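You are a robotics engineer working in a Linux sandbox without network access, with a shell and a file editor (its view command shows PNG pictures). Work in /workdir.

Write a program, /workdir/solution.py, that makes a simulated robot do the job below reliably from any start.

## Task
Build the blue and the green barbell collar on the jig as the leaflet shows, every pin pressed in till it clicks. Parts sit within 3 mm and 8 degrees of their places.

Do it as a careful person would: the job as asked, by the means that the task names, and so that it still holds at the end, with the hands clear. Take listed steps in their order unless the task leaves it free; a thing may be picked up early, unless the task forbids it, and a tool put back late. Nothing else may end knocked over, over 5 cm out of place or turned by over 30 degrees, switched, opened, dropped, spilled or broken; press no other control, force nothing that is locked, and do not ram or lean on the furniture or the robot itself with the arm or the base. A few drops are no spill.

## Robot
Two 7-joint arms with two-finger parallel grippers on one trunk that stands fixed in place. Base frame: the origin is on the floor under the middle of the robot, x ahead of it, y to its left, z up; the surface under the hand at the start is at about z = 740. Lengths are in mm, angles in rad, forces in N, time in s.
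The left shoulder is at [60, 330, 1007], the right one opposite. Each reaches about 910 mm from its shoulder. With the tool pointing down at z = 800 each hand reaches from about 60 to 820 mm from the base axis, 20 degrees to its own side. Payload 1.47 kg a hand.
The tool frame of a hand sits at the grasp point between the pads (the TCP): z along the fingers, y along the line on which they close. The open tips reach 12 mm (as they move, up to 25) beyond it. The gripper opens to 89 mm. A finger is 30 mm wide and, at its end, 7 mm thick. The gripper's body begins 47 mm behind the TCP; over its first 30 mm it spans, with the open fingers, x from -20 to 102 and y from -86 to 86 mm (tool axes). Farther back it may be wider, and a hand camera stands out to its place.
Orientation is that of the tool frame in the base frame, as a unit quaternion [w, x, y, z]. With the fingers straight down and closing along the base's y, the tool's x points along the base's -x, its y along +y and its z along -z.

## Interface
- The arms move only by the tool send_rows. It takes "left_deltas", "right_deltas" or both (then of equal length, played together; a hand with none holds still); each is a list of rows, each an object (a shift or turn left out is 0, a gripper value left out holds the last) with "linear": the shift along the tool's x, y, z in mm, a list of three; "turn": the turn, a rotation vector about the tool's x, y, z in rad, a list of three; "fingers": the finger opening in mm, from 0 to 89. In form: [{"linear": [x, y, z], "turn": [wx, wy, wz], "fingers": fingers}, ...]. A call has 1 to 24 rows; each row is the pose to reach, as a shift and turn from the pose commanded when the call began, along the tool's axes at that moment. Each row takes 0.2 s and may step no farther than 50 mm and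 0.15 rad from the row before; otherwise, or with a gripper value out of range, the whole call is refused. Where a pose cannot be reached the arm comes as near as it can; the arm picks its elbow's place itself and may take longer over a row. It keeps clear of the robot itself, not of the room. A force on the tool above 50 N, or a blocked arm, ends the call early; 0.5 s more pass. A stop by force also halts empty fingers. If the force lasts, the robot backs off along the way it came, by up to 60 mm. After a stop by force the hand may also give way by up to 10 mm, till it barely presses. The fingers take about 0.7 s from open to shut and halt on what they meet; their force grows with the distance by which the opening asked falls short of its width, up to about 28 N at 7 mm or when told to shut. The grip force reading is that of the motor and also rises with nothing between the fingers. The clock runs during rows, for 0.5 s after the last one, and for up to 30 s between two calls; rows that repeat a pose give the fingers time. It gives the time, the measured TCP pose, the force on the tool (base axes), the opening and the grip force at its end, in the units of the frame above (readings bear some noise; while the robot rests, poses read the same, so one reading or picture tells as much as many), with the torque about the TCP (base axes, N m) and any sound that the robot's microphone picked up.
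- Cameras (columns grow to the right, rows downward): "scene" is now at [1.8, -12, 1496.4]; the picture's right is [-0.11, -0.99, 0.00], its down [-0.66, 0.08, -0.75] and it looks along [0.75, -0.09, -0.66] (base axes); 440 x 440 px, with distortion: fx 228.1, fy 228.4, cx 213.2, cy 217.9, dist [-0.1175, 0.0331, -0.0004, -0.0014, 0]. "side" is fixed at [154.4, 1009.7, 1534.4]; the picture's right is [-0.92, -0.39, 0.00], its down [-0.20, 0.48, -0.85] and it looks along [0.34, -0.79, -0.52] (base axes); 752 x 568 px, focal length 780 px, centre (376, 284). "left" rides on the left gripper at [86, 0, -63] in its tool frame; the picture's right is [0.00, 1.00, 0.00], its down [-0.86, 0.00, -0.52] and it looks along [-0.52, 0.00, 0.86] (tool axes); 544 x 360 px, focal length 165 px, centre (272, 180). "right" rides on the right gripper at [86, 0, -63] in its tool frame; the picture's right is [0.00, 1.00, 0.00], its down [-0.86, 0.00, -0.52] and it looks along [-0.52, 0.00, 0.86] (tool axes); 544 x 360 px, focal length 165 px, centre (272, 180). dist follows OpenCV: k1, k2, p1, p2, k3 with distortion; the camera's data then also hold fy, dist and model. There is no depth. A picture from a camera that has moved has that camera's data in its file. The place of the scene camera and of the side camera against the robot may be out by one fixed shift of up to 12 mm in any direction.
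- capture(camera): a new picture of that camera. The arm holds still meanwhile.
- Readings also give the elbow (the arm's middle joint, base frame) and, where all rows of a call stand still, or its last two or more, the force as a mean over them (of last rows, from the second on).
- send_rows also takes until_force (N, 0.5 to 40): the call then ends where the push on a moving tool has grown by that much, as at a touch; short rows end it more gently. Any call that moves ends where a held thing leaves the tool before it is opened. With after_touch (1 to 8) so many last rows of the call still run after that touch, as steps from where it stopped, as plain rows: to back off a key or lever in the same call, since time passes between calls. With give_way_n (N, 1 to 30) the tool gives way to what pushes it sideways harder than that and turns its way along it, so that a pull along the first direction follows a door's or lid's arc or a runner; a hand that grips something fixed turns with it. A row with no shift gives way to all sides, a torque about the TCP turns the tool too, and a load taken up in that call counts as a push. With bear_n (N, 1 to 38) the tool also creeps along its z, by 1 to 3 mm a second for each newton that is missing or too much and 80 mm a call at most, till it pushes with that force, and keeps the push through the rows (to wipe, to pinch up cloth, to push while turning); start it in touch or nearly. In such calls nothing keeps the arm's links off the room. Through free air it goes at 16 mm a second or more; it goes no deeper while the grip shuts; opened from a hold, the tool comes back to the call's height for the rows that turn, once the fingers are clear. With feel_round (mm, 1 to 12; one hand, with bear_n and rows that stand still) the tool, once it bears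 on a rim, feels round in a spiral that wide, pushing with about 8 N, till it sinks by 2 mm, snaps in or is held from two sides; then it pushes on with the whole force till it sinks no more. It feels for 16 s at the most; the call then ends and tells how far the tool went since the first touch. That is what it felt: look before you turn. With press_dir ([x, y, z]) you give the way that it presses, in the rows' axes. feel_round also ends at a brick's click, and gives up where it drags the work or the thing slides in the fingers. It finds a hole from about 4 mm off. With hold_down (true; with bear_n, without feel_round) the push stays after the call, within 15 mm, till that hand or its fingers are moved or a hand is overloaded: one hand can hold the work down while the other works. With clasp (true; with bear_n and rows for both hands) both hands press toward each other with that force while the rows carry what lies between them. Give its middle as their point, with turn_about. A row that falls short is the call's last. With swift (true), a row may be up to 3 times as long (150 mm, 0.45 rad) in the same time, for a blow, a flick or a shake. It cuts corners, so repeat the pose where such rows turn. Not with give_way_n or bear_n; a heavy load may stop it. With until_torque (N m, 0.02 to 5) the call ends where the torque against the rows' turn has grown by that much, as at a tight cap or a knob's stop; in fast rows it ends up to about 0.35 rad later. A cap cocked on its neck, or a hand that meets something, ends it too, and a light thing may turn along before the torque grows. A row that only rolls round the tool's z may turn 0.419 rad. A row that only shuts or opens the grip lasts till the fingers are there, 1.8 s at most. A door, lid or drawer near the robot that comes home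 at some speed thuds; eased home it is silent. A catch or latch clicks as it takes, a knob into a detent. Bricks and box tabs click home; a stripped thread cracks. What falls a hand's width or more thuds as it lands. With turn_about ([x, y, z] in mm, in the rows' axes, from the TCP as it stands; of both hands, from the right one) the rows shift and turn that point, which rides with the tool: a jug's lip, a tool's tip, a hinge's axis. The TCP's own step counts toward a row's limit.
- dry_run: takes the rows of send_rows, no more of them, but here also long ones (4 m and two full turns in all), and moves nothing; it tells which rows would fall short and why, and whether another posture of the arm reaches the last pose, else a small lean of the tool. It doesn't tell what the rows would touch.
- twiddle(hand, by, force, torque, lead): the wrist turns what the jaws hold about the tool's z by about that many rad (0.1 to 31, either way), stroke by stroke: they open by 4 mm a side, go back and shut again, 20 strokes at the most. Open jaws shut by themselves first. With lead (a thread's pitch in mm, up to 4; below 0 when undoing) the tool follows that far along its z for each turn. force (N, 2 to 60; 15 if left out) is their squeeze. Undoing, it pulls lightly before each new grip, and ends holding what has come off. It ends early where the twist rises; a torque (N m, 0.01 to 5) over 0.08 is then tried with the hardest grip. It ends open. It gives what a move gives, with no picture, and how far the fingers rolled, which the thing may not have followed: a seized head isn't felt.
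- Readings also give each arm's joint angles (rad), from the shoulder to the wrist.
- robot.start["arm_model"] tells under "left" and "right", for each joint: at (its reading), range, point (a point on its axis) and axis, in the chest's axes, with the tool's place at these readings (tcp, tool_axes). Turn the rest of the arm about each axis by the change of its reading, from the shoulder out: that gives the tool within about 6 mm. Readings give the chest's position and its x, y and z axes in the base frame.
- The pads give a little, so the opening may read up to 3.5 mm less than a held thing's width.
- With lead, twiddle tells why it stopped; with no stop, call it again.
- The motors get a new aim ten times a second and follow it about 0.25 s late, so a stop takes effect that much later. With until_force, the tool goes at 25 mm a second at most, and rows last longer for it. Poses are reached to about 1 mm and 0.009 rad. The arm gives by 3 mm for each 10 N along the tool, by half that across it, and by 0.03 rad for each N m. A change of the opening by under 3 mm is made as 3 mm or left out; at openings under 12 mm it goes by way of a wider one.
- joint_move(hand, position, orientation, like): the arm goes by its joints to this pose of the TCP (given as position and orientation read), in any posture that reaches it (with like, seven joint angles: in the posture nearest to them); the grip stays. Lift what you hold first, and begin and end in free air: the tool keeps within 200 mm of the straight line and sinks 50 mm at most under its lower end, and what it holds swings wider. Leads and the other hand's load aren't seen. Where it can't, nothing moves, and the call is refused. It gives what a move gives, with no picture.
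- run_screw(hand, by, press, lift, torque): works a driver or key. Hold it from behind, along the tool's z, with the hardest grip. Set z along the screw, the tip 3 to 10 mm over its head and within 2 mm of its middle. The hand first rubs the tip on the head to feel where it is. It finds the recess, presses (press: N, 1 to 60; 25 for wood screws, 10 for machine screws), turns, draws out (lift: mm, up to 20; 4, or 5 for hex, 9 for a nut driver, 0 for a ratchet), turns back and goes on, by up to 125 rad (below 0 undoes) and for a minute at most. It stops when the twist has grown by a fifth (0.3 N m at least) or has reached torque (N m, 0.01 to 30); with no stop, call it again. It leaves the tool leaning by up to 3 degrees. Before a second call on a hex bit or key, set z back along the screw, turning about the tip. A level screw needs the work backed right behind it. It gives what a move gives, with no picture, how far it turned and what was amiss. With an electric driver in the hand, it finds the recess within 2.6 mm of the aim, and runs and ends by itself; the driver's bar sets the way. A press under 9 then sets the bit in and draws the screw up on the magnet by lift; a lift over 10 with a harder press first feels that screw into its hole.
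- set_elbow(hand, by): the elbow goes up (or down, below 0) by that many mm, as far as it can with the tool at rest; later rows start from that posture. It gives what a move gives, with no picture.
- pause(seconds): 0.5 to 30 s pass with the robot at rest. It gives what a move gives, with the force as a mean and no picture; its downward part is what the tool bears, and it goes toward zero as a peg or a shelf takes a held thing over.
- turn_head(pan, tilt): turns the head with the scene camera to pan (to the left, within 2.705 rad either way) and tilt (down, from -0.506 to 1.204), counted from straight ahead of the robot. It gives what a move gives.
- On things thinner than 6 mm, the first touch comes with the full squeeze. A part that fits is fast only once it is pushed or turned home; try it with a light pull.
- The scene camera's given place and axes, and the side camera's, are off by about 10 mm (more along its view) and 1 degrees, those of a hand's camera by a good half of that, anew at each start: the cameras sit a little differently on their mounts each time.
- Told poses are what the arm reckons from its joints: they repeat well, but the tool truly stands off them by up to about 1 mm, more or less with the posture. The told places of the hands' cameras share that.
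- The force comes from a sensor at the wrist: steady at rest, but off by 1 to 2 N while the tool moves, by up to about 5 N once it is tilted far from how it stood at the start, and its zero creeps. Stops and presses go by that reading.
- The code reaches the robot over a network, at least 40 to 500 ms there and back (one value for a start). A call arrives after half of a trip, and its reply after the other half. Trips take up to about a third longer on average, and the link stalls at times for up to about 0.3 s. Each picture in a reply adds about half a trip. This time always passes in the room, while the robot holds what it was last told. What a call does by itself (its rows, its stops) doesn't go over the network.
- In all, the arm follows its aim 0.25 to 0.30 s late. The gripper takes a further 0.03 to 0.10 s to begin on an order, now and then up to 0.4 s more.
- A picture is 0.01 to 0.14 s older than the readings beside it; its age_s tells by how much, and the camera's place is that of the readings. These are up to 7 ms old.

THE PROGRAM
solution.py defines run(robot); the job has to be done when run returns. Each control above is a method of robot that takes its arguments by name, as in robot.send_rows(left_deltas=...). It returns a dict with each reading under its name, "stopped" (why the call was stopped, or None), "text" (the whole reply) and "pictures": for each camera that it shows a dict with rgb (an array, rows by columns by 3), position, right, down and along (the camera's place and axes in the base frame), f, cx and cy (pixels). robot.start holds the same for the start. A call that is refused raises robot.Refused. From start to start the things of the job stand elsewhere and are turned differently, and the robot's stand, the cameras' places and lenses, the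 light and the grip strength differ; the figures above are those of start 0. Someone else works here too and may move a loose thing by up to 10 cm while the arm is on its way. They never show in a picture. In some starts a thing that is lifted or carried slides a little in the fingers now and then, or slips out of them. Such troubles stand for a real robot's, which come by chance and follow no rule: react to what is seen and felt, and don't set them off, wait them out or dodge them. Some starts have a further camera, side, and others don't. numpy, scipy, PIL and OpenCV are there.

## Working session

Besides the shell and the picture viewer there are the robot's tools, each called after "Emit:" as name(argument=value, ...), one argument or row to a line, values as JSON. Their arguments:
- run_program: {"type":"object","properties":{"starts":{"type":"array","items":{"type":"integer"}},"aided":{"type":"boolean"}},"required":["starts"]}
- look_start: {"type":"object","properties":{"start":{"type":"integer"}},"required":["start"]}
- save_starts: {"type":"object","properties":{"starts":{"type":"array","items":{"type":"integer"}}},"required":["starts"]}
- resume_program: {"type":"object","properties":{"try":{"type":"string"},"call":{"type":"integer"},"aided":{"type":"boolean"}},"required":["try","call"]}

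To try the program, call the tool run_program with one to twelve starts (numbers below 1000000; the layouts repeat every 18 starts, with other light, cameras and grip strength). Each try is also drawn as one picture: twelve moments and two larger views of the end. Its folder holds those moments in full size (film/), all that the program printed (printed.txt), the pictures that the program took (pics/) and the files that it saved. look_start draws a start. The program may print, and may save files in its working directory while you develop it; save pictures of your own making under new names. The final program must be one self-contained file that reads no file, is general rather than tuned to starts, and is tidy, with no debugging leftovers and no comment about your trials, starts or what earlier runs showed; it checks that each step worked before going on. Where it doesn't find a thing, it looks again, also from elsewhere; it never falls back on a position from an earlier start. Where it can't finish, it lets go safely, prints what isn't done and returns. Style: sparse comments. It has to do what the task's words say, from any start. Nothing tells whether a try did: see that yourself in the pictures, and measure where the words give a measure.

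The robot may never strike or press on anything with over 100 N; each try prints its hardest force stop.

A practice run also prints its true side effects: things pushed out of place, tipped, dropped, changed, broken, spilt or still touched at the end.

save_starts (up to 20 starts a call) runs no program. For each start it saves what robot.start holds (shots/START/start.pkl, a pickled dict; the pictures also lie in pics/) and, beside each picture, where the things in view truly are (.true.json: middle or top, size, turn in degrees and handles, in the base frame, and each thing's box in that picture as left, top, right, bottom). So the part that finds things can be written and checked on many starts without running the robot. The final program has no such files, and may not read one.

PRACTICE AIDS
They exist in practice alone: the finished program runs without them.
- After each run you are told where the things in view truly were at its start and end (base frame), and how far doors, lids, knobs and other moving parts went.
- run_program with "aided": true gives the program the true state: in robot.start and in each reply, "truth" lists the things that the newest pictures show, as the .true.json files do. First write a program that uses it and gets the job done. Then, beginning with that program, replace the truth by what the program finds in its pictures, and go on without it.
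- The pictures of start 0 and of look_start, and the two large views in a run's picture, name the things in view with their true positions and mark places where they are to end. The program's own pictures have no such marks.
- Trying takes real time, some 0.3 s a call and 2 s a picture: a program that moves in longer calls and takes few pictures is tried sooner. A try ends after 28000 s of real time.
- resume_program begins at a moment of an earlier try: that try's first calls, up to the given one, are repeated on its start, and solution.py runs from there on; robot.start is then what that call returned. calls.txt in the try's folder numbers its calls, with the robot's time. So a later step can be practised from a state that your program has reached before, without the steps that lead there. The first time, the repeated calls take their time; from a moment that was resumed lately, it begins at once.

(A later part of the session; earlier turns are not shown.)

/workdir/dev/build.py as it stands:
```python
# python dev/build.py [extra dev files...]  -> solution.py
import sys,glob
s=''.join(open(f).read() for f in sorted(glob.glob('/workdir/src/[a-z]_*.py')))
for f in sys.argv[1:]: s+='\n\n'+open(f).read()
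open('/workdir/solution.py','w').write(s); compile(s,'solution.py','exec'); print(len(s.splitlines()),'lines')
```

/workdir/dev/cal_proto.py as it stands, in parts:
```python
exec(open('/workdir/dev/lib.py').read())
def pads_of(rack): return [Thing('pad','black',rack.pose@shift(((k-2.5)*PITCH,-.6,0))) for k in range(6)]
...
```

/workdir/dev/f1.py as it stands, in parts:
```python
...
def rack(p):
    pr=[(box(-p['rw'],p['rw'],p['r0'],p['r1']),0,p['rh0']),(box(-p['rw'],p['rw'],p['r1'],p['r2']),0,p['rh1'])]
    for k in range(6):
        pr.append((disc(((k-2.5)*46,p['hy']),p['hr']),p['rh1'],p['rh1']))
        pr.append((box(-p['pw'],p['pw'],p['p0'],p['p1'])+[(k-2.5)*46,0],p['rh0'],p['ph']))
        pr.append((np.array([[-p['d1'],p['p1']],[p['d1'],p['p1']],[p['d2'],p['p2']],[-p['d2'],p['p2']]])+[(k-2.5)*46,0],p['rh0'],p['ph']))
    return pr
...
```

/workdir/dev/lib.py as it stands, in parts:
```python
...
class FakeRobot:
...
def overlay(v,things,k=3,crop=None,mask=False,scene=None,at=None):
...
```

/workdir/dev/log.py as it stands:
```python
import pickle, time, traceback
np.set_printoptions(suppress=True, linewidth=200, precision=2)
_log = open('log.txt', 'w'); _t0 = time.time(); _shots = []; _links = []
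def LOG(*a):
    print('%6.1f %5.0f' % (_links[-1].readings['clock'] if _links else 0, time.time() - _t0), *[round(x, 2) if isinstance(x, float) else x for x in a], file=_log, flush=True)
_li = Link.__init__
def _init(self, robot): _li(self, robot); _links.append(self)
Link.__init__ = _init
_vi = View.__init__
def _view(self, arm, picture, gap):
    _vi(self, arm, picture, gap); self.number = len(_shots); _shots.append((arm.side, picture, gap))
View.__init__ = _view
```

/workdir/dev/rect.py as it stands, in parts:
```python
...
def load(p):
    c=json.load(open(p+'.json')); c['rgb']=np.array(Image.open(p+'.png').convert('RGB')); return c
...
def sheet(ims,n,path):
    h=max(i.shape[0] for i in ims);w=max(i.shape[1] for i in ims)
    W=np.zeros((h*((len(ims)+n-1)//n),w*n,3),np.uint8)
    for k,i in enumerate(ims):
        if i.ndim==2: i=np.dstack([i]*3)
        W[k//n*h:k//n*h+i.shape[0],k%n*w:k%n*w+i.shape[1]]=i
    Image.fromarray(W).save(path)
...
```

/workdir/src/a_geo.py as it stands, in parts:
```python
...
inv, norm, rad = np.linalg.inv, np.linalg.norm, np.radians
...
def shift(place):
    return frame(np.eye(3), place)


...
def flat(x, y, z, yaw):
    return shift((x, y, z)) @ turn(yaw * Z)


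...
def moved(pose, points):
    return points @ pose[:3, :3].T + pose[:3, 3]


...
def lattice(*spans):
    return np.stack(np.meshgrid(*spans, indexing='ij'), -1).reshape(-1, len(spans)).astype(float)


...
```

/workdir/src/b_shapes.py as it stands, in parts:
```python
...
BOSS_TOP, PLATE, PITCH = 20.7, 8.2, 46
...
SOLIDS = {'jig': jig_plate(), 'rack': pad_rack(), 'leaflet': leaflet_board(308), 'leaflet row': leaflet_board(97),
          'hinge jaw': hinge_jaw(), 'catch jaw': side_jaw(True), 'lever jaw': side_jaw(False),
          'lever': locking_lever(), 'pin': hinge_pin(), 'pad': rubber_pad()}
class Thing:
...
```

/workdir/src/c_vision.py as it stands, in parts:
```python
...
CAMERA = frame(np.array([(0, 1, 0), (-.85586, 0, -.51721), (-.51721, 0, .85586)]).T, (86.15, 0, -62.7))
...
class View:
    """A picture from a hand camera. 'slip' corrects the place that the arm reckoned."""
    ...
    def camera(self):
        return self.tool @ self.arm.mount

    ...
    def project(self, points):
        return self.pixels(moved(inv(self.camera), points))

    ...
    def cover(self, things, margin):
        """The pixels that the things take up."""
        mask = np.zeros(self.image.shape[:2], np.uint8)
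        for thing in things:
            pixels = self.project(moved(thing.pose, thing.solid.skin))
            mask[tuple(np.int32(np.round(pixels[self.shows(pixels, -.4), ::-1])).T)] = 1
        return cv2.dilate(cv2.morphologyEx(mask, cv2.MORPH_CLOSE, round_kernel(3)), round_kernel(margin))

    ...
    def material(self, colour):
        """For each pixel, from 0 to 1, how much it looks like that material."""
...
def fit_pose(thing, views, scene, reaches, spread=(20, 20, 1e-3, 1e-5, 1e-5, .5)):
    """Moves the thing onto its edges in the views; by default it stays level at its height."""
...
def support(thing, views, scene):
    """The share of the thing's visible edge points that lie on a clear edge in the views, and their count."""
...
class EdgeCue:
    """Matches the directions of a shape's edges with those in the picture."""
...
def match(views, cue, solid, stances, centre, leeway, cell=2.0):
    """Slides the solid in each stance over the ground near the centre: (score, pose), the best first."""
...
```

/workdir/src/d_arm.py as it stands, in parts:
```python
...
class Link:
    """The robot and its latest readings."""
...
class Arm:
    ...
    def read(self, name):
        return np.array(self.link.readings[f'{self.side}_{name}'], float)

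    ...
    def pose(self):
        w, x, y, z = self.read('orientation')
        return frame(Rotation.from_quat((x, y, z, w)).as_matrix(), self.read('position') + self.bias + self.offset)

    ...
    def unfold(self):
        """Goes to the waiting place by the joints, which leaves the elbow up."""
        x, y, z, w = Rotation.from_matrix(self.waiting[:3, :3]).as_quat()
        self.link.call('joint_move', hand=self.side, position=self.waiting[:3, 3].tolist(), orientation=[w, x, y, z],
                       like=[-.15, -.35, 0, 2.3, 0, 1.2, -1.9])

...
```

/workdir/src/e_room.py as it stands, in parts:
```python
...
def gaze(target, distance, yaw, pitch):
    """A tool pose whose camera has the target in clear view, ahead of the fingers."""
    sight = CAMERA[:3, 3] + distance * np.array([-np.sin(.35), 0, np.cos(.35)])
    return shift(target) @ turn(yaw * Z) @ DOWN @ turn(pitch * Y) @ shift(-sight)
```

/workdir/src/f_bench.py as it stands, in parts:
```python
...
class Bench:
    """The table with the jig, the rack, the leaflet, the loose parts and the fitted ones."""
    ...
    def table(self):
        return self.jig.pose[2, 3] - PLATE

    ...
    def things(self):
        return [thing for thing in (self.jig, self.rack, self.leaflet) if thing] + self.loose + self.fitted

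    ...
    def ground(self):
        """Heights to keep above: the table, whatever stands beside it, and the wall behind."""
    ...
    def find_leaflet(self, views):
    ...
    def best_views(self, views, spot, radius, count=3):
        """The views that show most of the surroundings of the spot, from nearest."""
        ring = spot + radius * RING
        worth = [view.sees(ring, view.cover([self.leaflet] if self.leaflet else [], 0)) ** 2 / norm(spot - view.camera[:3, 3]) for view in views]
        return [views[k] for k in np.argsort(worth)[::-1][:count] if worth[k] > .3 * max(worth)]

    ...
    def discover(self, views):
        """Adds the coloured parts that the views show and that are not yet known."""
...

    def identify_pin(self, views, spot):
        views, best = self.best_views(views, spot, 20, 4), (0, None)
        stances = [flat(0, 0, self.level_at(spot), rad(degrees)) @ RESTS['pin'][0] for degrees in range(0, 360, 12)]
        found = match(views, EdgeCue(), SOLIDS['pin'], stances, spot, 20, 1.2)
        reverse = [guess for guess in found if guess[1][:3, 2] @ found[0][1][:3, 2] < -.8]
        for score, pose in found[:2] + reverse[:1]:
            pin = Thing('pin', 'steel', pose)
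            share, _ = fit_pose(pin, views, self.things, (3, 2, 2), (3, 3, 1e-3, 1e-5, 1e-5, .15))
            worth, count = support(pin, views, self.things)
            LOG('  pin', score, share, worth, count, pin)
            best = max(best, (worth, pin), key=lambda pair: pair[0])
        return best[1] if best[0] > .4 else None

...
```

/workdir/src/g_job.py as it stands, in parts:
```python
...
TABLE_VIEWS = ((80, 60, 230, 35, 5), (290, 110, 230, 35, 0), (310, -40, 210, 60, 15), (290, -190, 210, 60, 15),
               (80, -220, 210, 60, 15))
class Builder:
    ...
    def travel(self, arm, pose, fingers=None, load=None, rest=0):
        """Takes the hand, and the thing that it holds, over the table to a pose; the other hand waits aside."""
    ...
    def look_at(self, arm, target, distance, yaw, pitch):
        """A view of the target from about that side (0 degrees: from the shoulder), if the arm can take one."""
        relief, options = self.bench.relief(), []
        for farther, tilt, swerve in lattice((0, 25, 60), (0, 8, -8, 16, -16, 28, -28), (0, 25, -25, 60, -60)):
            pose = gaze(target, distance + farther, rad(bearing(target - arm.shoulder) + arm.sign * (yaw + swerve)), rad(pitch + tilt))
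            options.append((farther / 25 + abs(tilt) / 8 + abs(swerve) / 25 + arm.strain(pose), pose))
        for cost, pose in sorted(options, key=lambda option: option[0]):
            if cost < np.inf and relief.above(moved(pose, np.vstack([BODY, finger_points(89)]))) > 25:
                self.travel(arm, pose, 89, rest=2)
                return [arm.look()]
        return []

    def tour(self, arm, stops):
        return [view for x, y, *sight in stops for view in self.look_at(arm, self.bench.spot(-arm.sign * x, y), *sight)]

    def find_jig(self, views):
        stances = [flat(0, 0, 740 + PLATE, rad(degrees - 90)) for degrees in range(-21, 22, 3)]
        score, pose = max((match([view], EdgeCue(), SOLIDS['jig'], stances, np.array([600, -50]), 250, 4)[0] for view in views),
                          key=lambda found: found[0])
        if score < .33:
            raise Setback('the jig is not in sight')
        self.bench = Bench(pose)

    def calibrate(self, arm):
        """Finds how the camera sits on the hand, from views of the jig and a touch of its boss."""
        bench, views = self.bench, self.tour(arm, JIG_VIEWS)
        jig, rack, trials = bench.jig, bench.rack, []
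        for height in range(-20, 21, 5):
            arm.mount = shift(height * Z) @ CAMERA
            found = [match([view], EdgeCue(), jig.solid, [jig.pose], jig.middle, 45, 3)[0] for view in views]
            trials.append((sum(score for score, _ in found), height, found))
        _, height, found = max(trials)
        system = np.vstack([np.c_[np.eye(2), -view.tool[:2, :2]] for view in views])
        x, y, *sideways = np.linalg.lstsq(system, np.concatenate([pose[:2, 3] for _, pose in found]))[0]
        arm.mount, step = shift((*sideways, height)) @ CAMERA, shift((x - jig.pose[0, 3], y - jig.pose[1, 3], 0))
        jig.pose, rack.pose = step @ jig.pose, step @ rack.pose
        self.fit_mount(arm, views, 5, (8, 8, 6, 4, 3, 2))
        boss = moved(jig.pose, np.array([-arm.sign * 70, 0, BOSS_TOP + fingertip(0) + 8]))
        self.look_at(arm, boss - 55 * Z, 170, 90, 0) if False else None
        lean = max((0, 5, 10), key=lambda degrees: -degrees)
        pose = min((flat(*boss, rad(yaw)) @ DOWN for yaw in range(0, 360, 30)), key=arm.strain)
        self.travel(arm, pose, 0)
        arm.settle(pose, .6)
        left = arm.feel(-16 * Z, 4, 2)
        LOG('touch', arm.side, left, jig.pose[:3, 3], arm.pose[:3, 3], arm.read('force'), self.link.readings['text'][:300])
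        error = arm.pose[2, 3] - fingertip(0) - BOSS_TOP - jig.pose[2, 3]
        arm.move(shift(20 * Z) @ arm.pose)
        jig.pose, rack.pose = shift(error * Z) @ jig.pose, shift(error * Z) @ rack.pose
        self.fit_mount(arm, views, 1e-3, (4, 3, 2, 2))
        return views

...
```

View /workdir/v/a.png

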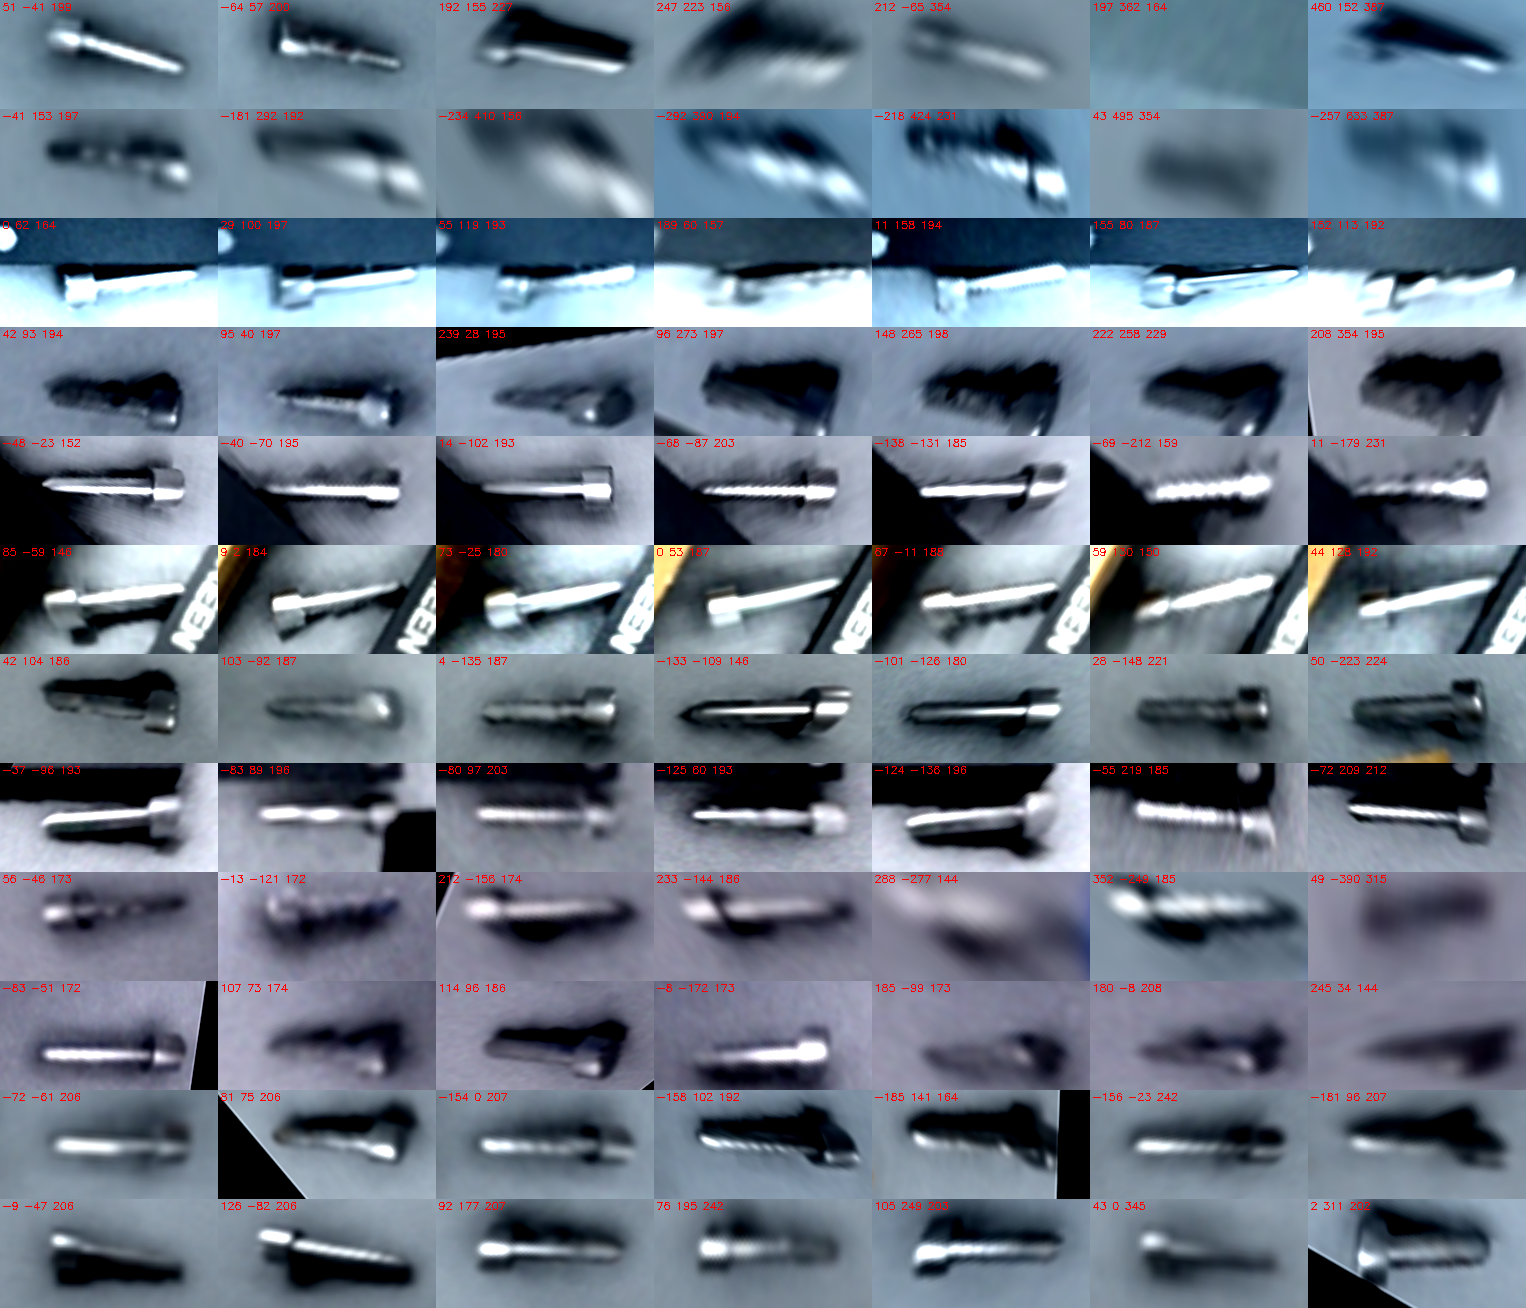

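```bash
cd /workdir && python - <<'E'
s=open('src/e_room.py').read()
s=s.replace('''    sight = CAMERA[:3, 3] + distance * np.array([-np.sin(.35), 0, np.cos(.35)])
''','''    slant = np.interp(distance, (110, 170), (.08, .35))
    sight = CAMERA[:3, 3] + distance * np.array([-np.sin(slant), 0, np.cos(slant)])
''')
open('src/e_room.py','w').write(s)
s=open('src/f_bench.py').read()
a=s.index("    def identify_pin(")
s=s[:a]+'''    def glints(self, views, on_jig=False):
        """Places where the views agree on something small and colourless that is not yet known, the clearest first."""
        centre = self.spot(0, 0) + (4 + PLATE * on_jig) * Z
        cells = centre + lattice(range(-450, 451, 2), range(-450, 451, 2), [0]).reshape(451, 451, 3)
        total, places = 0, []
        for view in views:
            free = 1 - view.cover(self.things[on_jig:], 3)
            layers, known = view.ground(np.dstack([view.material('steel') * free, free]), centre, 450, 2)
            total = total + layers * (known * (200 / norm(cells - view.camera[:3, 3], axis=2)) ** 3)[..., None]
        x, y, _ = moved(inv(self.jig.pose), cells).transpose(2, 0, 1)
        within = (abs(x) < 140) & (y > -78) & (y < 62) if on_jig else (abs(x) < self.SIDES - 15) & (y > self.FRONT + 18) & (y < self.BACK - 20)
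        peaks = cv2.GaussianBlur(np.float32(total[..., 0] / (total[..., 1] + .08) * within), (0, 0), 3.5)
        while peaks.max() > .3:
            places.append((peaks.max(), cells[np.unravel_index(peaks.argmax(), peaks.shape)]))
            peaks[norm(cells - places[-1][1], axis=2) < 28] = 0
        return places
'''
open('src/f_bench.py','w').write(s)
s=open('src/g_job.py').read()
s=s.replace('''        self.look_at(arm, boss - 55 * Z, 170, 90, 0) if False else None
        lean = max((0, 5, 10), key=lambda degrees: -degrees)
''','')
s=s.replace(''', arm.read('force'), self.link.readings['text'][:300])''',')')
s=s.replace("> 25:\n                self.travel(arm, pose, 89","> 16:\n                self.travel(arm, pose, 89")
s=s.replace("lattice((0, 25, 60), (0, 8","lattice((0, 15, 35, 60), (0, 8")
s+='''
    def prepare(self):
        """Finds the jig, calibrates both cameras on it and surveys the table."""
        views = [View(arm, self.link.readings['pictures'][arm.side], arm.gap) for arm in self.arms]
        self.find_jig(views)
        bench, places = self.bench, []
        for arm in self.arms[::-1]:
            arm.unfold()
        for arm in self.arms:
            views += self.calibrate(arm) + self.tour(arm, TABLE_VIEWS)
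            places.append(bench.jig.pose[:3, 3])
        self.arms[0].offset = places[1] - places[0]
        bench.find_leaflet(views[:2] + [bench.best_views(views[2:], bench.spot(x, 130), 60, 1)[0] for x in (-110, 110)])
        bench.loose += [Thing('pad', 'black', bench.rack.pose @ shift(((k - 2.5) * PITCH, -.6, 0))) for k in range(6)]
        bench.discover(views)
        return views
'''
open('src/g_job.py','w').write(s)
E
cat > dev/e6.py <<'E'
def run(robot):
    b = Builder(robot); out = {'pins': []}
    try:
        views = b.prepare(); B = b.bench
        for score, spot in B.glints(views)[:7]:
            a = b.arms[int(moved(inv(B.jig.pose), spot)[0] > 0)]
            vs = [v for yaw in (40, 150, 280) for v in b.look_at(a, spot, 100, yaw, 0)]
            out['pins'].append((score, spot, [v.number for v in vs])); LOG('glint', score, spot, [round(norm(v.camera[:3, 3] - spot)) for v in vs])
    except Exception:
        LOG(traceback.format_exc()); print('FAILED')
    out['arms'] = {a.side: (a.mount, a.offset) for a in b.arms}; out['things'] = [(t.kind, t.colour, t.pose) for t in b.bench.things]
    pickle.dump((robot.start, _shots, out), open('shots.pkl', 'wb'))
E
python dev/build.py dev/log.py dev/e6.py
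```

```text
1069 lines
```

Emit:
run_program(
  starts=[18,27,31,22,26,28],
)

```text
start 18: the program ran to its end; ended at 310 s after 177 calls; force stops 0; side effects: none; picture: runs/009_start18/film.png
truly, at the start (base frame, mm): hinge jaw middle [818.0, 207.0, 760.0], turned 21.0 degrees; catch jaw middle [693.0, 207.0, 760.0], turned -18.0 degrees; lever jaw middle [698.0, 326.0, 760.0], turned 49.0 degrees; locking lever middle [558.0, 187.0, 750.0], turned -180.0 degrees; rubber pad middle [487.0, 112.0, 760.0], turned 0.0 degrees; rubber pad middle [487.0, 66.0, 760.0], turned 0.0 degrees; rubber pad middle [487.0, 20.0, 760.0], turned 0.0 degrees; hinge jaw middle [642.0, -250.0, 760.0], turned -105.0 degrees; catch jaw middle [804.0, -348.0, 760.0], turned 36.0 degrees; lever jaw middle [535.0, -384.0, 760.0], turned 61.0 degrees; locking lever middle [452.0, -265.0, 750.0], turned -88.0 degrees; rubber pad middle [487.0, -26.0, 760.0], turned 0.0 degrees; rubber pad middle [487.0, -72.0, 760.0], turned 0.0 degrees; rubber pad middle [487.0, -118.0, 760.0], turned 0.0 degrees; hinge pin middle [819.0, 336.0, 745.0], turned -69.0 degrees; hinge pin middle [441.0, -53.0, 745.0], turned 131.0 degrees
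truly, at the end (base frame, mm): hinge jaw middle [818.0, 207.0, 760.0], turned 21.0 degrees; catch jaw middle [693.0, 207.0, 760.0], turned -18.0 degrees; lever jaw middle [698.0, 326.0, 760.0], turned 49.0 degrees; locking lever middle [558.0, 187.0, 750.0], turned -180.0 degrees; rubber pad middle [487.0, 112.0, 760.0], turned 0.0 degrees; rubber pad middle [487.0, 66.0, 760.0], turned 0.0 degrees; rubber pad middle [487.0, 20.0, 760.0], turned 0.0 degrees; hinge jaw middle [642.0, -250.0, 760.0], turned -105.0 degrees; catch jaw middle [804.0, -348.0, 760.0], turned 36.0 degrees; lever jaw middle [535.0, -384.0, 760.0], turned 61.0 degrees; locking lever middle [452.0, -265.0, 750.0], turned -88.0 degrees; rubber pad middle [487.0, -26.0, 760.0], turned 0.0 degrees; rubber pad middle [487.0, -72.0, 760.0], turned 0.0 degrees; rubber pad middle [487.0, -118.0, 760.0], turned 0.0 degrees; hinge pin middle [819.0, 336.0, 745.0], turned -69.0 degrees; hinge pin middle [441.0, -53.0, 745.0], turned 131.0 degrees

start 27: the program ran to its end; ended at 315 s after 176 calls; force stops 0; side effects: none; picture: runs/009_start27/film.png
truly, at the start (base frame, mm): hinge jaw middle [577.0, 77.0, 760.0], turned 90.0 degrees; catch jaw middle [478.0, 200.0, 760.0], turned 142.0 degrees; lever jaw middle [677.0, 191.0, 760.0], turned 166.0 degrees; locking lever middle [851.0, 311.0, 750.0], turned 33.0 degrees; rubber pad middle [487.0, 112.0, 760.0], turned 0.0 degrees; rubber pad middle [487.0, 66.0, 760.0], turned 0.0 degrees; rubber pad middle [487.0, 20.0, 760.0], turned 0.0 degrees; hinge jaw middle [689.0, -186.0, 760.0], turned -27.0 degrees; catch jaw middle [588.0, -247.0, 760.0], turned -11.0 degrees; lever jaw middle [575.0, -362.0, 760.0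], turned 34.0 degrees; locking lever middle [488.0, -210.0, 750.0], turned 63.0 degrees; rubber pad middle [487.0, -26.0, 760.0], turned 0.0 degrees; rubber pad middle [487.0, -72.0, 760.0], turned 0.0 degrees; rubber pad middle [487.0, -118.0, 760.0], turned 0.0 degrees; hinge pin middle [726.0, 321.0, 745.0], turned -64.0 degrees; hinge pin middle [577.0, -77.0, 745.0], turned 125.0 degrees
truly, at the end (base frame, mm): hinge jaw middle [577.0, 77.0, 760.0], turned 90.0 degrees; catch jaw middle [478.0, 200.0, 760.0], turned 142.0 degrees; lever jaw middle [677.0, 191.0, 760.0], turned 166.0 degrees; locking lever middle [851.0, 311.0, 750.0], turned 33.0 degrees; rubber pad middle [487.0, 112.0, 760.0], turned 0.0 degrees; rubber pad middle [487.0, 66.0, 760.0], turned 0.0 degrees; rubber pad middle [487.0, 20.0, 760.0], turned 0.0 degrees; hinge jaw middle [689.0, -186.0, 760.0], turned -27.0 degrees; catch jaw middle [588.0, -247.0, 760.0], turned -11.0 degrees; lever jaw middle [575.0, -362.0, 760.0], turned 34.0 degrees; locking lever middle [488.0, -210.0, 750.0], turned 63.0 degrees; rubber pad middle [487.0, -26.0, 760.0], turned 0.0 degrees; rubber pad middle [487.0, -72.0, 760.0], turned 0.0 degrees; rubber pad middle [487.0, -118.0, 760.0], turned 0.0 degrees; hinge pin middle [805.0, 240.0, 745.0], turned 2.0 degrees; hinge pin middle [577.0, -77.0, 745.0], turned 125.0 degrees

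start 31: the program ran to its end; ended at 319 s after 180 calls; force stops 0; side effects: none; picture: runs/009_start31/film.png
truly, at the start (base frame, mm): hinge jaw middle [511.0, 63.0, 760.0], turned -122.0 degrees; catch jaw middle [374.0, 186.0, 760.0], turned 110.0 degrees; lever jaw middle [663.0, 211.0, 760.0], turned 56.0 degrees; locking lever middle [382.0, 52.0, 750.0], turned 175.0 degrees; rubber pad middle [337.0, -38.0, 760.0], turned 0.0 degrees; rubber pad middle [337.0, -84.0, 760.0], turned 0.0 degrees; rubber pad middle [337.0, -130.0, 760.0], turned 0.0 degrees; hinge jaw middle [627.0, -502.0, 760.0], turned 5.0 degrees; catch jaw middle [508.0, -366.0, 760.0], turned 118.0 degrees; lever jaw middle [471.0, -480.0, 760.0], turned 21.0 degrees; locking lever middle [375.0, -483.0, 750.0], turned 58.0 degrees; rubber pad middle [337.0, -176.0, 760.0], turned 0.0 degrees; rubber pad middle [337.0, -222.0, 760.0], turned 0.0 degrees; rubber pad middle [337.0, -268.0, 760.0], turned 0.0 degrees; hinge pin middle [588.0, 5.0, 745.0], turned 25.0 degrees; hinge pin middle [319.0, -388.0, 745.0], turned -1.0 degrees
truly, at the end (base frame, mm): hinge jaw middle [511.0, 63.0, 760.0], turned -122.0 degrees; catch jaw middle [374.0, 186.0, 760.0], turned 110.0 degrees; lever jaw middle [663.0, 211.0, 760.0], turned 56.0 degrees; locking lever middle [382.0, 52.0, 750.0], turned 175.0 degrees; rubber pad middle [337.0, -38.0, 760.0], turned 0.0 degrees; rubber pad middle [337.0, -84.0, 760.0], turned 0.0 degrees; rubber pad middle [337.0, -130.0, 760.0], turned 0.0 degrees; hinge jaw middle [627.0, -502.0, 760.0], turned 5.0 degrees; catch jaw middle [508.0, -366.0, 760.0], turned 118.0 degrees; lever jaw middle [471.0, -480.0, 760.0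], turned 21.0 degrees; locking lever middle [375.0, -483.0, 750.0], turned 58.0 degrees; rubber pad middle [337.0, -176.0, 760.0], turned 0.0 degrees; rubber pad middle [337.0, -222.0, 760.0], turned 0.0 degrees; rubber pad middle [337.0, -268.0, 760.0], turned 0.0 degrees; hinge pin middle [588.0, 5.0, 745.0], turned 25.0 degrees; hinge pin middle [319.0, -388.0, 745.0], turned -1.0 degrees

start 22: the program ran to its end; ended at 394 s after 186 calls; force stops 0; side effects: none; picture: runs/009_start22/film.png
truly, at the start (base frame, mm): hinge jaw middle [639.0, 221.0, 760.0], turned 88.0 degrees; catch jaw middle [471.0, 181.0, 760.0], turned -73.0 degrees; lever jaw middle [636.0, 320.0, 760.0], turned 88.0 degrees; locking lever middle [421.0, 305.0, 750.0], turned 35.0 degrees; rubber pad middle [387.0, 62.0, 760.0], turned 0.0 degrees; rubber pad middle [387.0, 16.0, 760.0], turned 0.0 degrees; rubber pad middle [387.0, -30.0, 760.0], turned 0.0 degrees; hinge jaw middle [657.0, -130.0, 760.0], turned 72.0 degrees; catch jaw middle [604.0, -238.0, 760.0], turned -80.0 degrees; lever jaw middle [468.0, -336.0, 760.0], turned 7.0 degrees; locking lever middle [306.0, -357.0, 750.0], turned 105.0 degrees; rubber pad middle [387.0, -76.0, 760.0], turned 0.0 degrees; rubber pad middle [387.0, -122.0, 760.0], turned 0.0 degrees; rubber pad middle [387.0, -168.0, 760.0], turned 0.0 degrees; hinge pin middle [668.0, -35.0, 745.0], turned -31.0 degrees; hinge pin middle [356.0, 144.0, 745.0], turned -165.0 degrees
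truly, at the end (base frame, mm): hinge jaw middle [639.0, 221.0, 760.0], turned 88.0 degrees; catch jaw middle [471.0, 181.0, 760.0], turned -73.0 degrees; lever jaw middle [636.0, 320.0, 760.0], turned 88.0 degrees; locking lever middle [421.0, 305.0, 750.0], turned 35.0 degrees; rubber pad middle [387.0, 62.0, 760.0], turned 0.0 degrees; rubber pad middle [387.0, 16.0, 760.0], turned 0.0 degrees; rubber pad middle [387.0, -30.0, 760.0], turned 0.0 degrees; hinge jaw middle [657.0, -130.0, 760.0], turned 72.0 degrees; catch jaw middle [604.0, -238.0, 760.0], turned -80.0 degrees; lever jaw middle [468.0, -336.0, 760.0], turned 7.0 degrees; locking lever middle [306.0, -357.0, 750.0], turned 105.0 degrees; rubber pad middle [387.0, -122.0, 760.0], turned 0.0 degrees; rubber pad middle [387.0, -168.0, 760.0], turned 0.0 degrees; hinge pin middle [668.0, -35.0, 745.0], turned -31.0 degrees; hinge pin middle [356.0, 144.0, 745.0], turned -165.0 degrees; hinge pin middle [362.0, -246.0, 745.0], turned 113.0 degrees

start 26: the program ran to its end; ended at 373 s after 177 calls; force stops 0; side effects: none; picture: runs/009_start26/film.png
truly, at the start (base frame, mm): hinge jaw middle [673.0, 180.0, 760.0], turned -46.0 degrees; catch jaw middle [580.0, 103.0, 760.0], turned 27.0 degrees; lever jaw middle [554.0, 219.0, 760.0], turned -69.0 degrees; locking lever middle [448.0, 133.0, 750.0], turned 132.0 degrees; rubber pad middle [387.0, 12.0, 760.0], turned 0.0 degrees; rubber pad middle [387.0, -34.0, 760.0], turned 0.0 degrees; rubber pad middle [387.0, -80.0, 760.0], turned 0.0 degrees; hinge jaw middle [505.0, -299.0, 760.0], turned 52.0 degrees; catch jaw middle [355.0, -435.0, 760.0], turned -7.0 degrees; lever jaw middle [433.0, -421.0, 760.0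], turned 164.0 degrees; locking lever middle [370.0, -299.0, 750.0], turned -33.0 degrees; rubber pad middle [387.0, -126.0, 760.0], turned 0.0 degrees; rubber pad middle [387.0, -172.0, 760.0], turned 0.0 degrees; rubber pad middle [387.0, -218.0, 760.0], turned 0.0 degrees; hinge pin middle [493.0, 38.0, 745.0], turned -101.0 degrees; hinge pin middle [665.0, -172.0, 745.0], turned 57.0 degrees
truly, at the end (base frame, mm): hinge jaw middle [673.0, 180.0, 760.0], turned -46.0 degrees; catch jaw middle [580.0, 103.0, 760.0], turned 27.0 degrees; lever jaw middle [554.0, 219.0, 760.0], turned -69.0 degrees; locking lever middle [448.0, 133.0, 750.0], turned 132.0 degrees; rubber pad middle [387.0, 12.0, 760.0], turned 0.0 degrees; rubber pad middle [387.0, -34.0, 760.0], turned 0.0 degrees; rubber pad middle [387.0, -80.0, 760.0], turned 0.0 degrees; hinge jaw middle [505.0, -299.0, 760.0], turned 52.0 degrees; catch jaw middle [355.0, -435.0, 760.0], turned -7.0 degrees; lever jaw middle [433.0, -421.0, 760.0], turned 164.0 degrees; locking lever middle [370.0, -299.0, 750.0], turned -33.0 degrees; rubber pad middle [387.0, -126.0, 760.0], turned 0.0 degrees; rubber pad middle [387.0, -172.0, 760.0], turned 0.0 degrees; rubber pad middle [387.0, -218.0, 760.0], turned 0.0 degrees; hinge pin middle [493.0, 38.0, 745.0], turned -101.0 degrees; hinge pin middle [665.0, -172.0, 745.0], turned 57.0 degrees

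start 28: the program ran to its end; ended at 323 s after 181 calls; force stops 0; side effects: none; picture: runs/009_start28/film.png
truly, at the start (base frame, mm): hinge jaw middle [371.0, 240.0, 760.0], turned -50.0 degrees; catch jaw middle [516.0, 94.0, 760.0], turned 176.0 degrees; lever jaw middle [547.0, 254.0, 760.0], turned -9.0 degrees; locking lever middle [640.0, 161.0, 750.0], turned -1.0 degrees; rubber pad middle [387.0, 12.0, 760.0], turned 0.0 degrees; rubber pad middle [387.0, -34.0, 760.0], turned 0.0 degrees; rubber pad middle [387.0, -80.0, 760.0], turned 0.0 degrees; hinge jaw middle [698.0, -397.0, 760.0], turned 8.0 degrees; catch jaw middle [585.0, -405.0, 760.0], turned 35.0 degrees; lever jaw middle [418.0, -339.0, 760.0], turned 72.0 degrees; locking lever middle [481.0, -464.0, 750.0], turned 136.0 degrees; rubber pad middle [387.0, -126.0, 760.0], turned 0.0 degrees; rubber pad middle [387.0, -172.0, 760.0], turned 0.0 degrees; rubber pad middle [387.0, -218.0, 760.0], turned 0.0 degrees; hinge pin middle [458.0, 268.0, 745.0], turned -174.0 degrees; hinge pin middle [476.0, -246.0, 745.0], turned 151.0 degrees
truly, at the end (base frame, mm): hinge jaw middle [371.0, 240.0, 760.0], turned -50.0 degrees; catch jaw middle [516.0, 94.0, 760.0], turned 176.0 degrees; lever jaw middle [547.0, 254.0, 760.0], turned -9.0 degrees; locking lever middle [640.0, 161.0, 750.0], turned -1.0 degrees; rubber pad middle [387.0, 12.0, 760.0], turned 0.0 degrees; rubber pad middle [387.0, -34.0, 760.0], turned 0.0 degrees; rubber pad middle [387.0, -80.0, 760.0], turned 0.0 degrees; hinge jaw middle [698.0, -397.0, 760.0], turned 8.0 degrees; catch jaw middle [585.0, -405.0, 760.0], turned 35.0 degrees; lever jaw middle [418.0, -339.0, 760.0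], turned 72.0 degrees; locking lever middle [481.0, -464.0, 750.0], turned 136.0 degrees; rubber pad middle [387.0, -126.0, 760.0], turned 0.0 degrees; rubber pad middle [387.0, -172.0, 760.0], turned 0.0 degrees; rubber pad middle [387.0, -218.0, 760.0], turned 0.0 degrees; hinge pin middle [458.0, 268.0, 745.0], turned -174.0 degrees; hinge pin middle [476.0, -246.0, 745.0], turned 151.0 degrees
```

```bash
cd /workdir && cat >> dev/lib.py <<'E'
def load_run(d):
    st,shots,out=pickle.load(open(d+'/shots.pkl','rb')); L=Link(FakeRobot(st)); arms={h:Arm(L,h) for h in ('left','right')}
    for h in arms: arms[h].mount,arms[h].offset=out['arms'][h]
    class Lazy(dict):
        def __missing__(s,k): h,p,g=shots[k]; s[k]=View(arms[h],p,g); return s[k]
    T=[Thing(*t) for t in out['things']]; b=Bench(T[0].pose); b.rack=T[1]; b.leaflet=T[2]; b.loose=T[3:]
    return b,Lazy(),out
E
grep -c patch runs/009*/log.txt; grep -h glint runs/009_start27/log.txt; cat > /tmp/t.py <<'E'
exec(open('/workdir/dev/lib.py').read())
ims=[]
for d in sorted(glob.glob('/workdir/runs/009*')):
    b,V,out=load_run(d); print(d,len(b.loose))
    for score,spot,ns in out['pins']:
        T=shift(spot)
        for v in [V[k] for k in ns]:
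            g=lattice(np.arange(32,-32,-1/2),np.arange(-32,32,1/2),[0])[:,[1,0,2]]
            im=cv2.remap(v.image,np.float32(v.project(moved(T,g))).reshape(128,-1,2),None,cv2.INTER_CUBIC); m=np.median(im)
            im=np.uint8((128+(im/m-1)*200).clip(0,255)); cv2.putText(im,'%s %.2f %d'%(d[-2:],score,norm(v.camera[:3,3]-spot)),(2,10),0,.35,(255,0,0),1); ims.append(im)
sheet(ims,12,'/workdir/v/a.png')
E
python /tmp/t.py
```

```text
runs/009_start18/log.txt:9
runs/009_start22/log.txt:8
runs/009_start26/log.txt:8
runs/009_start27/log.txt:8
runs/009_start28/log.txt:9
runs/009_start31/log.txt:8
 189.7   172 glint 0.819019 [718.12 329.53 745.11] [100, 101, 115]
 212.4   188 glint 0.8040281 [566.12 -90.47 745.11] [136, 136, 136]
 231.8   202 glint 0.74289244 [ 560.12 -118.47  745.11] [137, 136, 135]
 255.3   218 glint 0.7348453 [602.12 189.53 745.11] [100, 101, 134]
 274.5   232 glint 0.7285117 [456.12  19.53 745.11] [135, 101, 100]
 296.8   246 glint 0.6226183 [748.12 -30.47 745.11] [116, 101, 136]
 314.7   258 glint 0.60169226 [582.12 -66.47 745.11] [136, 136, 136]
/workdir/runs/009_start18 14
/workdir/runs/009_start22 14
/workdir/runs/009_start26 14
/workdir/runs/009_start27 14
/workdir/runs/009_start28 14
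/workdir/runs/009_start31 14
```

View /workdir/v/a.png

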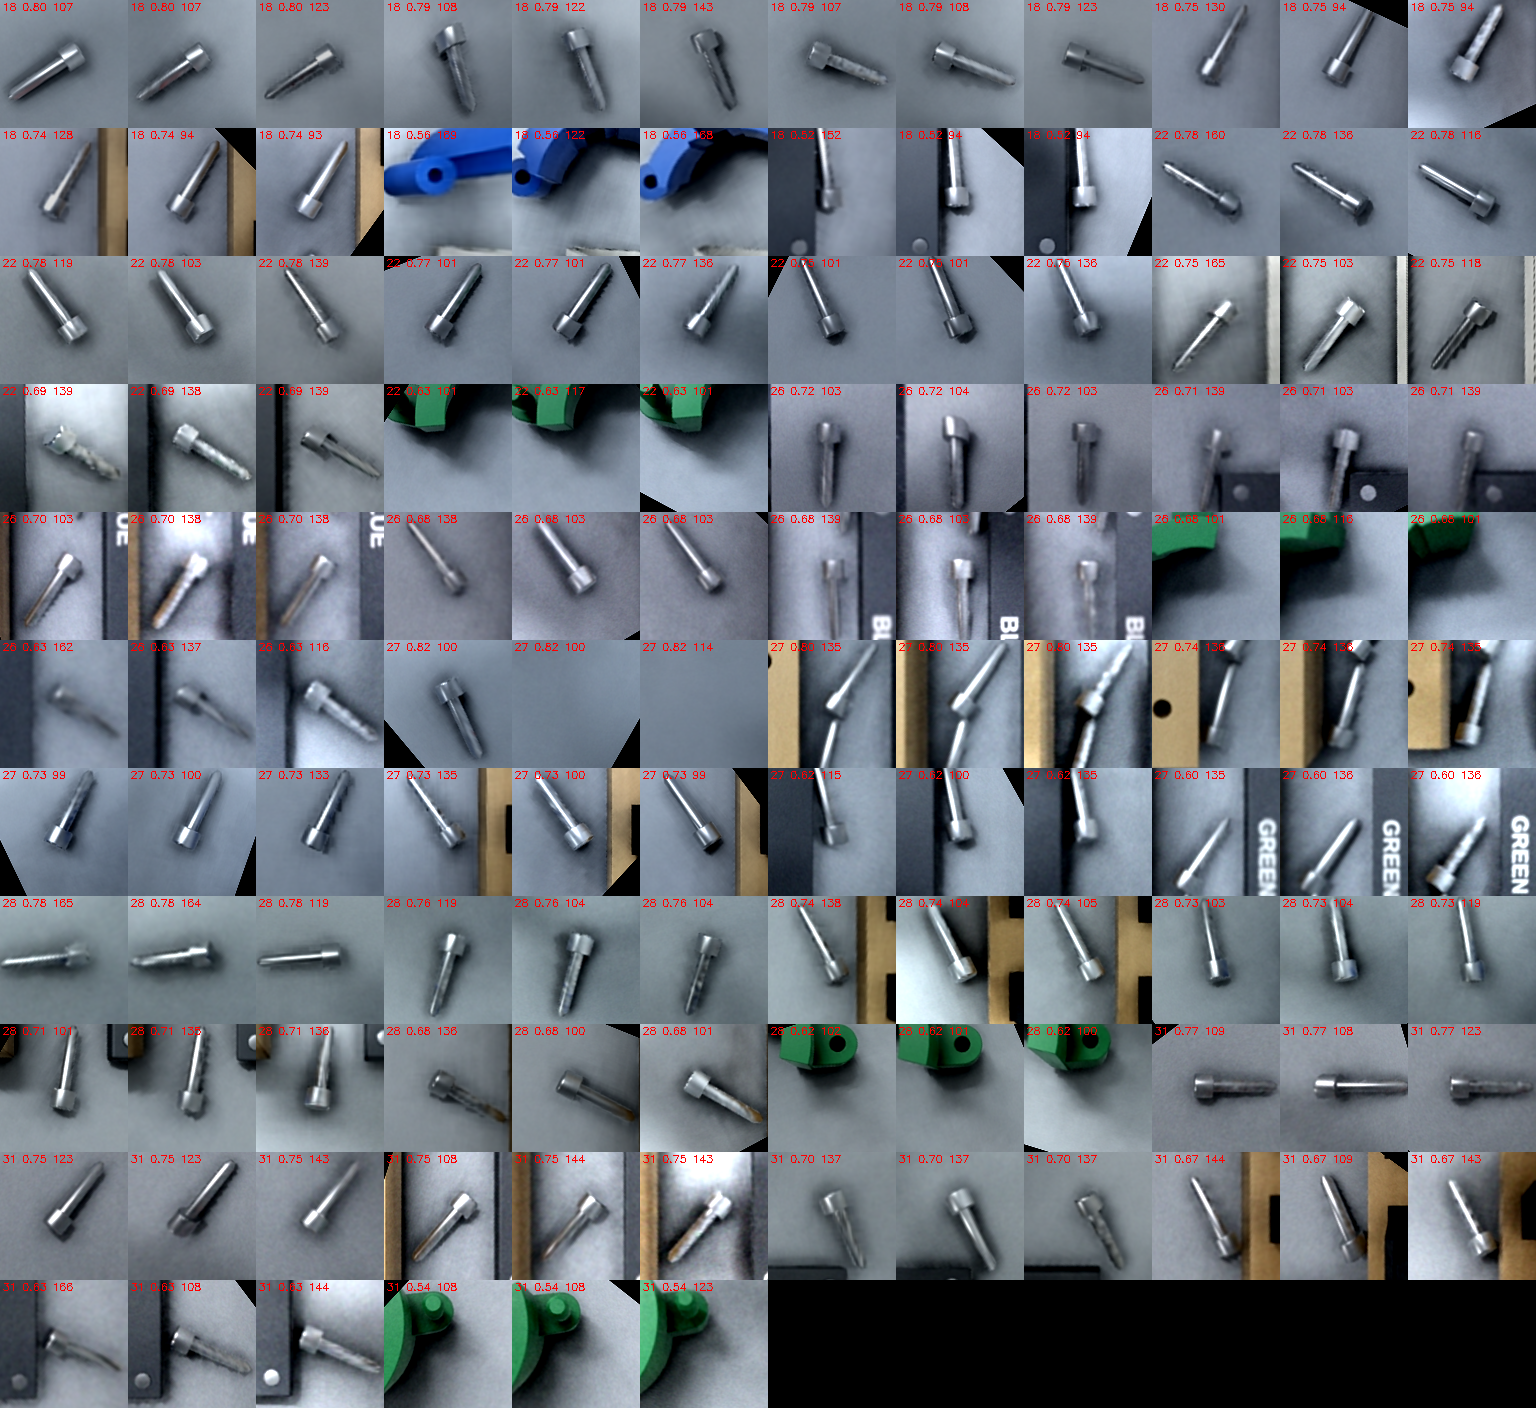

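```bash
cd /workdir && cat > /tmp/pin2.py <<'E'
exec(open('/workdir/dev/lib.py').read())
def est(b,W,spot,cue,cell=1.,leeway=24):
    stances=[flat(0,0,b.table,rad(d))@RESTS['pin'][0] for d in range(0,360,8)]
    found=match(W,cue,SOLIDS['pin'],stances,spot,leeway,cell)
    rev=[g for g in found if g[1][:3,2]@found[0][1][:3,2]<-.8]; res=[]
    for s,p in found[:2]+rev[:1]:
        pin=Thing('pin','steel',p); sh,_=fit_pose(pin,W,b.things,(3,2,2),(3,3,1e-3,1e-5,1e-5,.15)); w,c=support(pin,W,b.things)
        res.append((w,s,sh,c,pin))
    return res
DATA=[]
for d in sorted(glob.glob('/workdir/runs/009*')):
    b,V,out=load_run(d)
    for score,spot,ns in out['pins']: DATA.append((d[-2:],b,spot,[V[k] for k in ns]))
E
cat > /tmp/t.py <<'E'
exec(open('/tmp/pin2.py').read())
ims=[];G=[]
for n,b,spot,W in DATA:
    res=est(b,W,spot,EdgeCue()); w,s,sh,c,p=max(res,key=lambda r:r[0]+r[1]); r=[x for x in res if x[4].pose[:3,2]@p.pose[:3,2]<0]
    G.append(p.pose); v=min(W,key=lambda v:norm(v.camera[:3,3]-spot))
    im=cv2.resize(overlay(v,[p],3,300,scene=b.things,at=p.middle*.5+.5*moved(p.pose,-18*Z)),(176,176),interpolation=cv2.INTER_AREA); cv2.putText(im,'%d %.2f %.2f|%.2f %.2f'%(len(G)-1,w,s,r[0][0],r[0][1]),(2,12),0,.42,(0,0,255),1); ims.append(im)
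pickle.dump(G,open('/tmp/pins.pkl','wb'))
sheet(ims,9,'/workdir/v/a.png')
E
python /tmp/t.py
```

```text
(no output)
```

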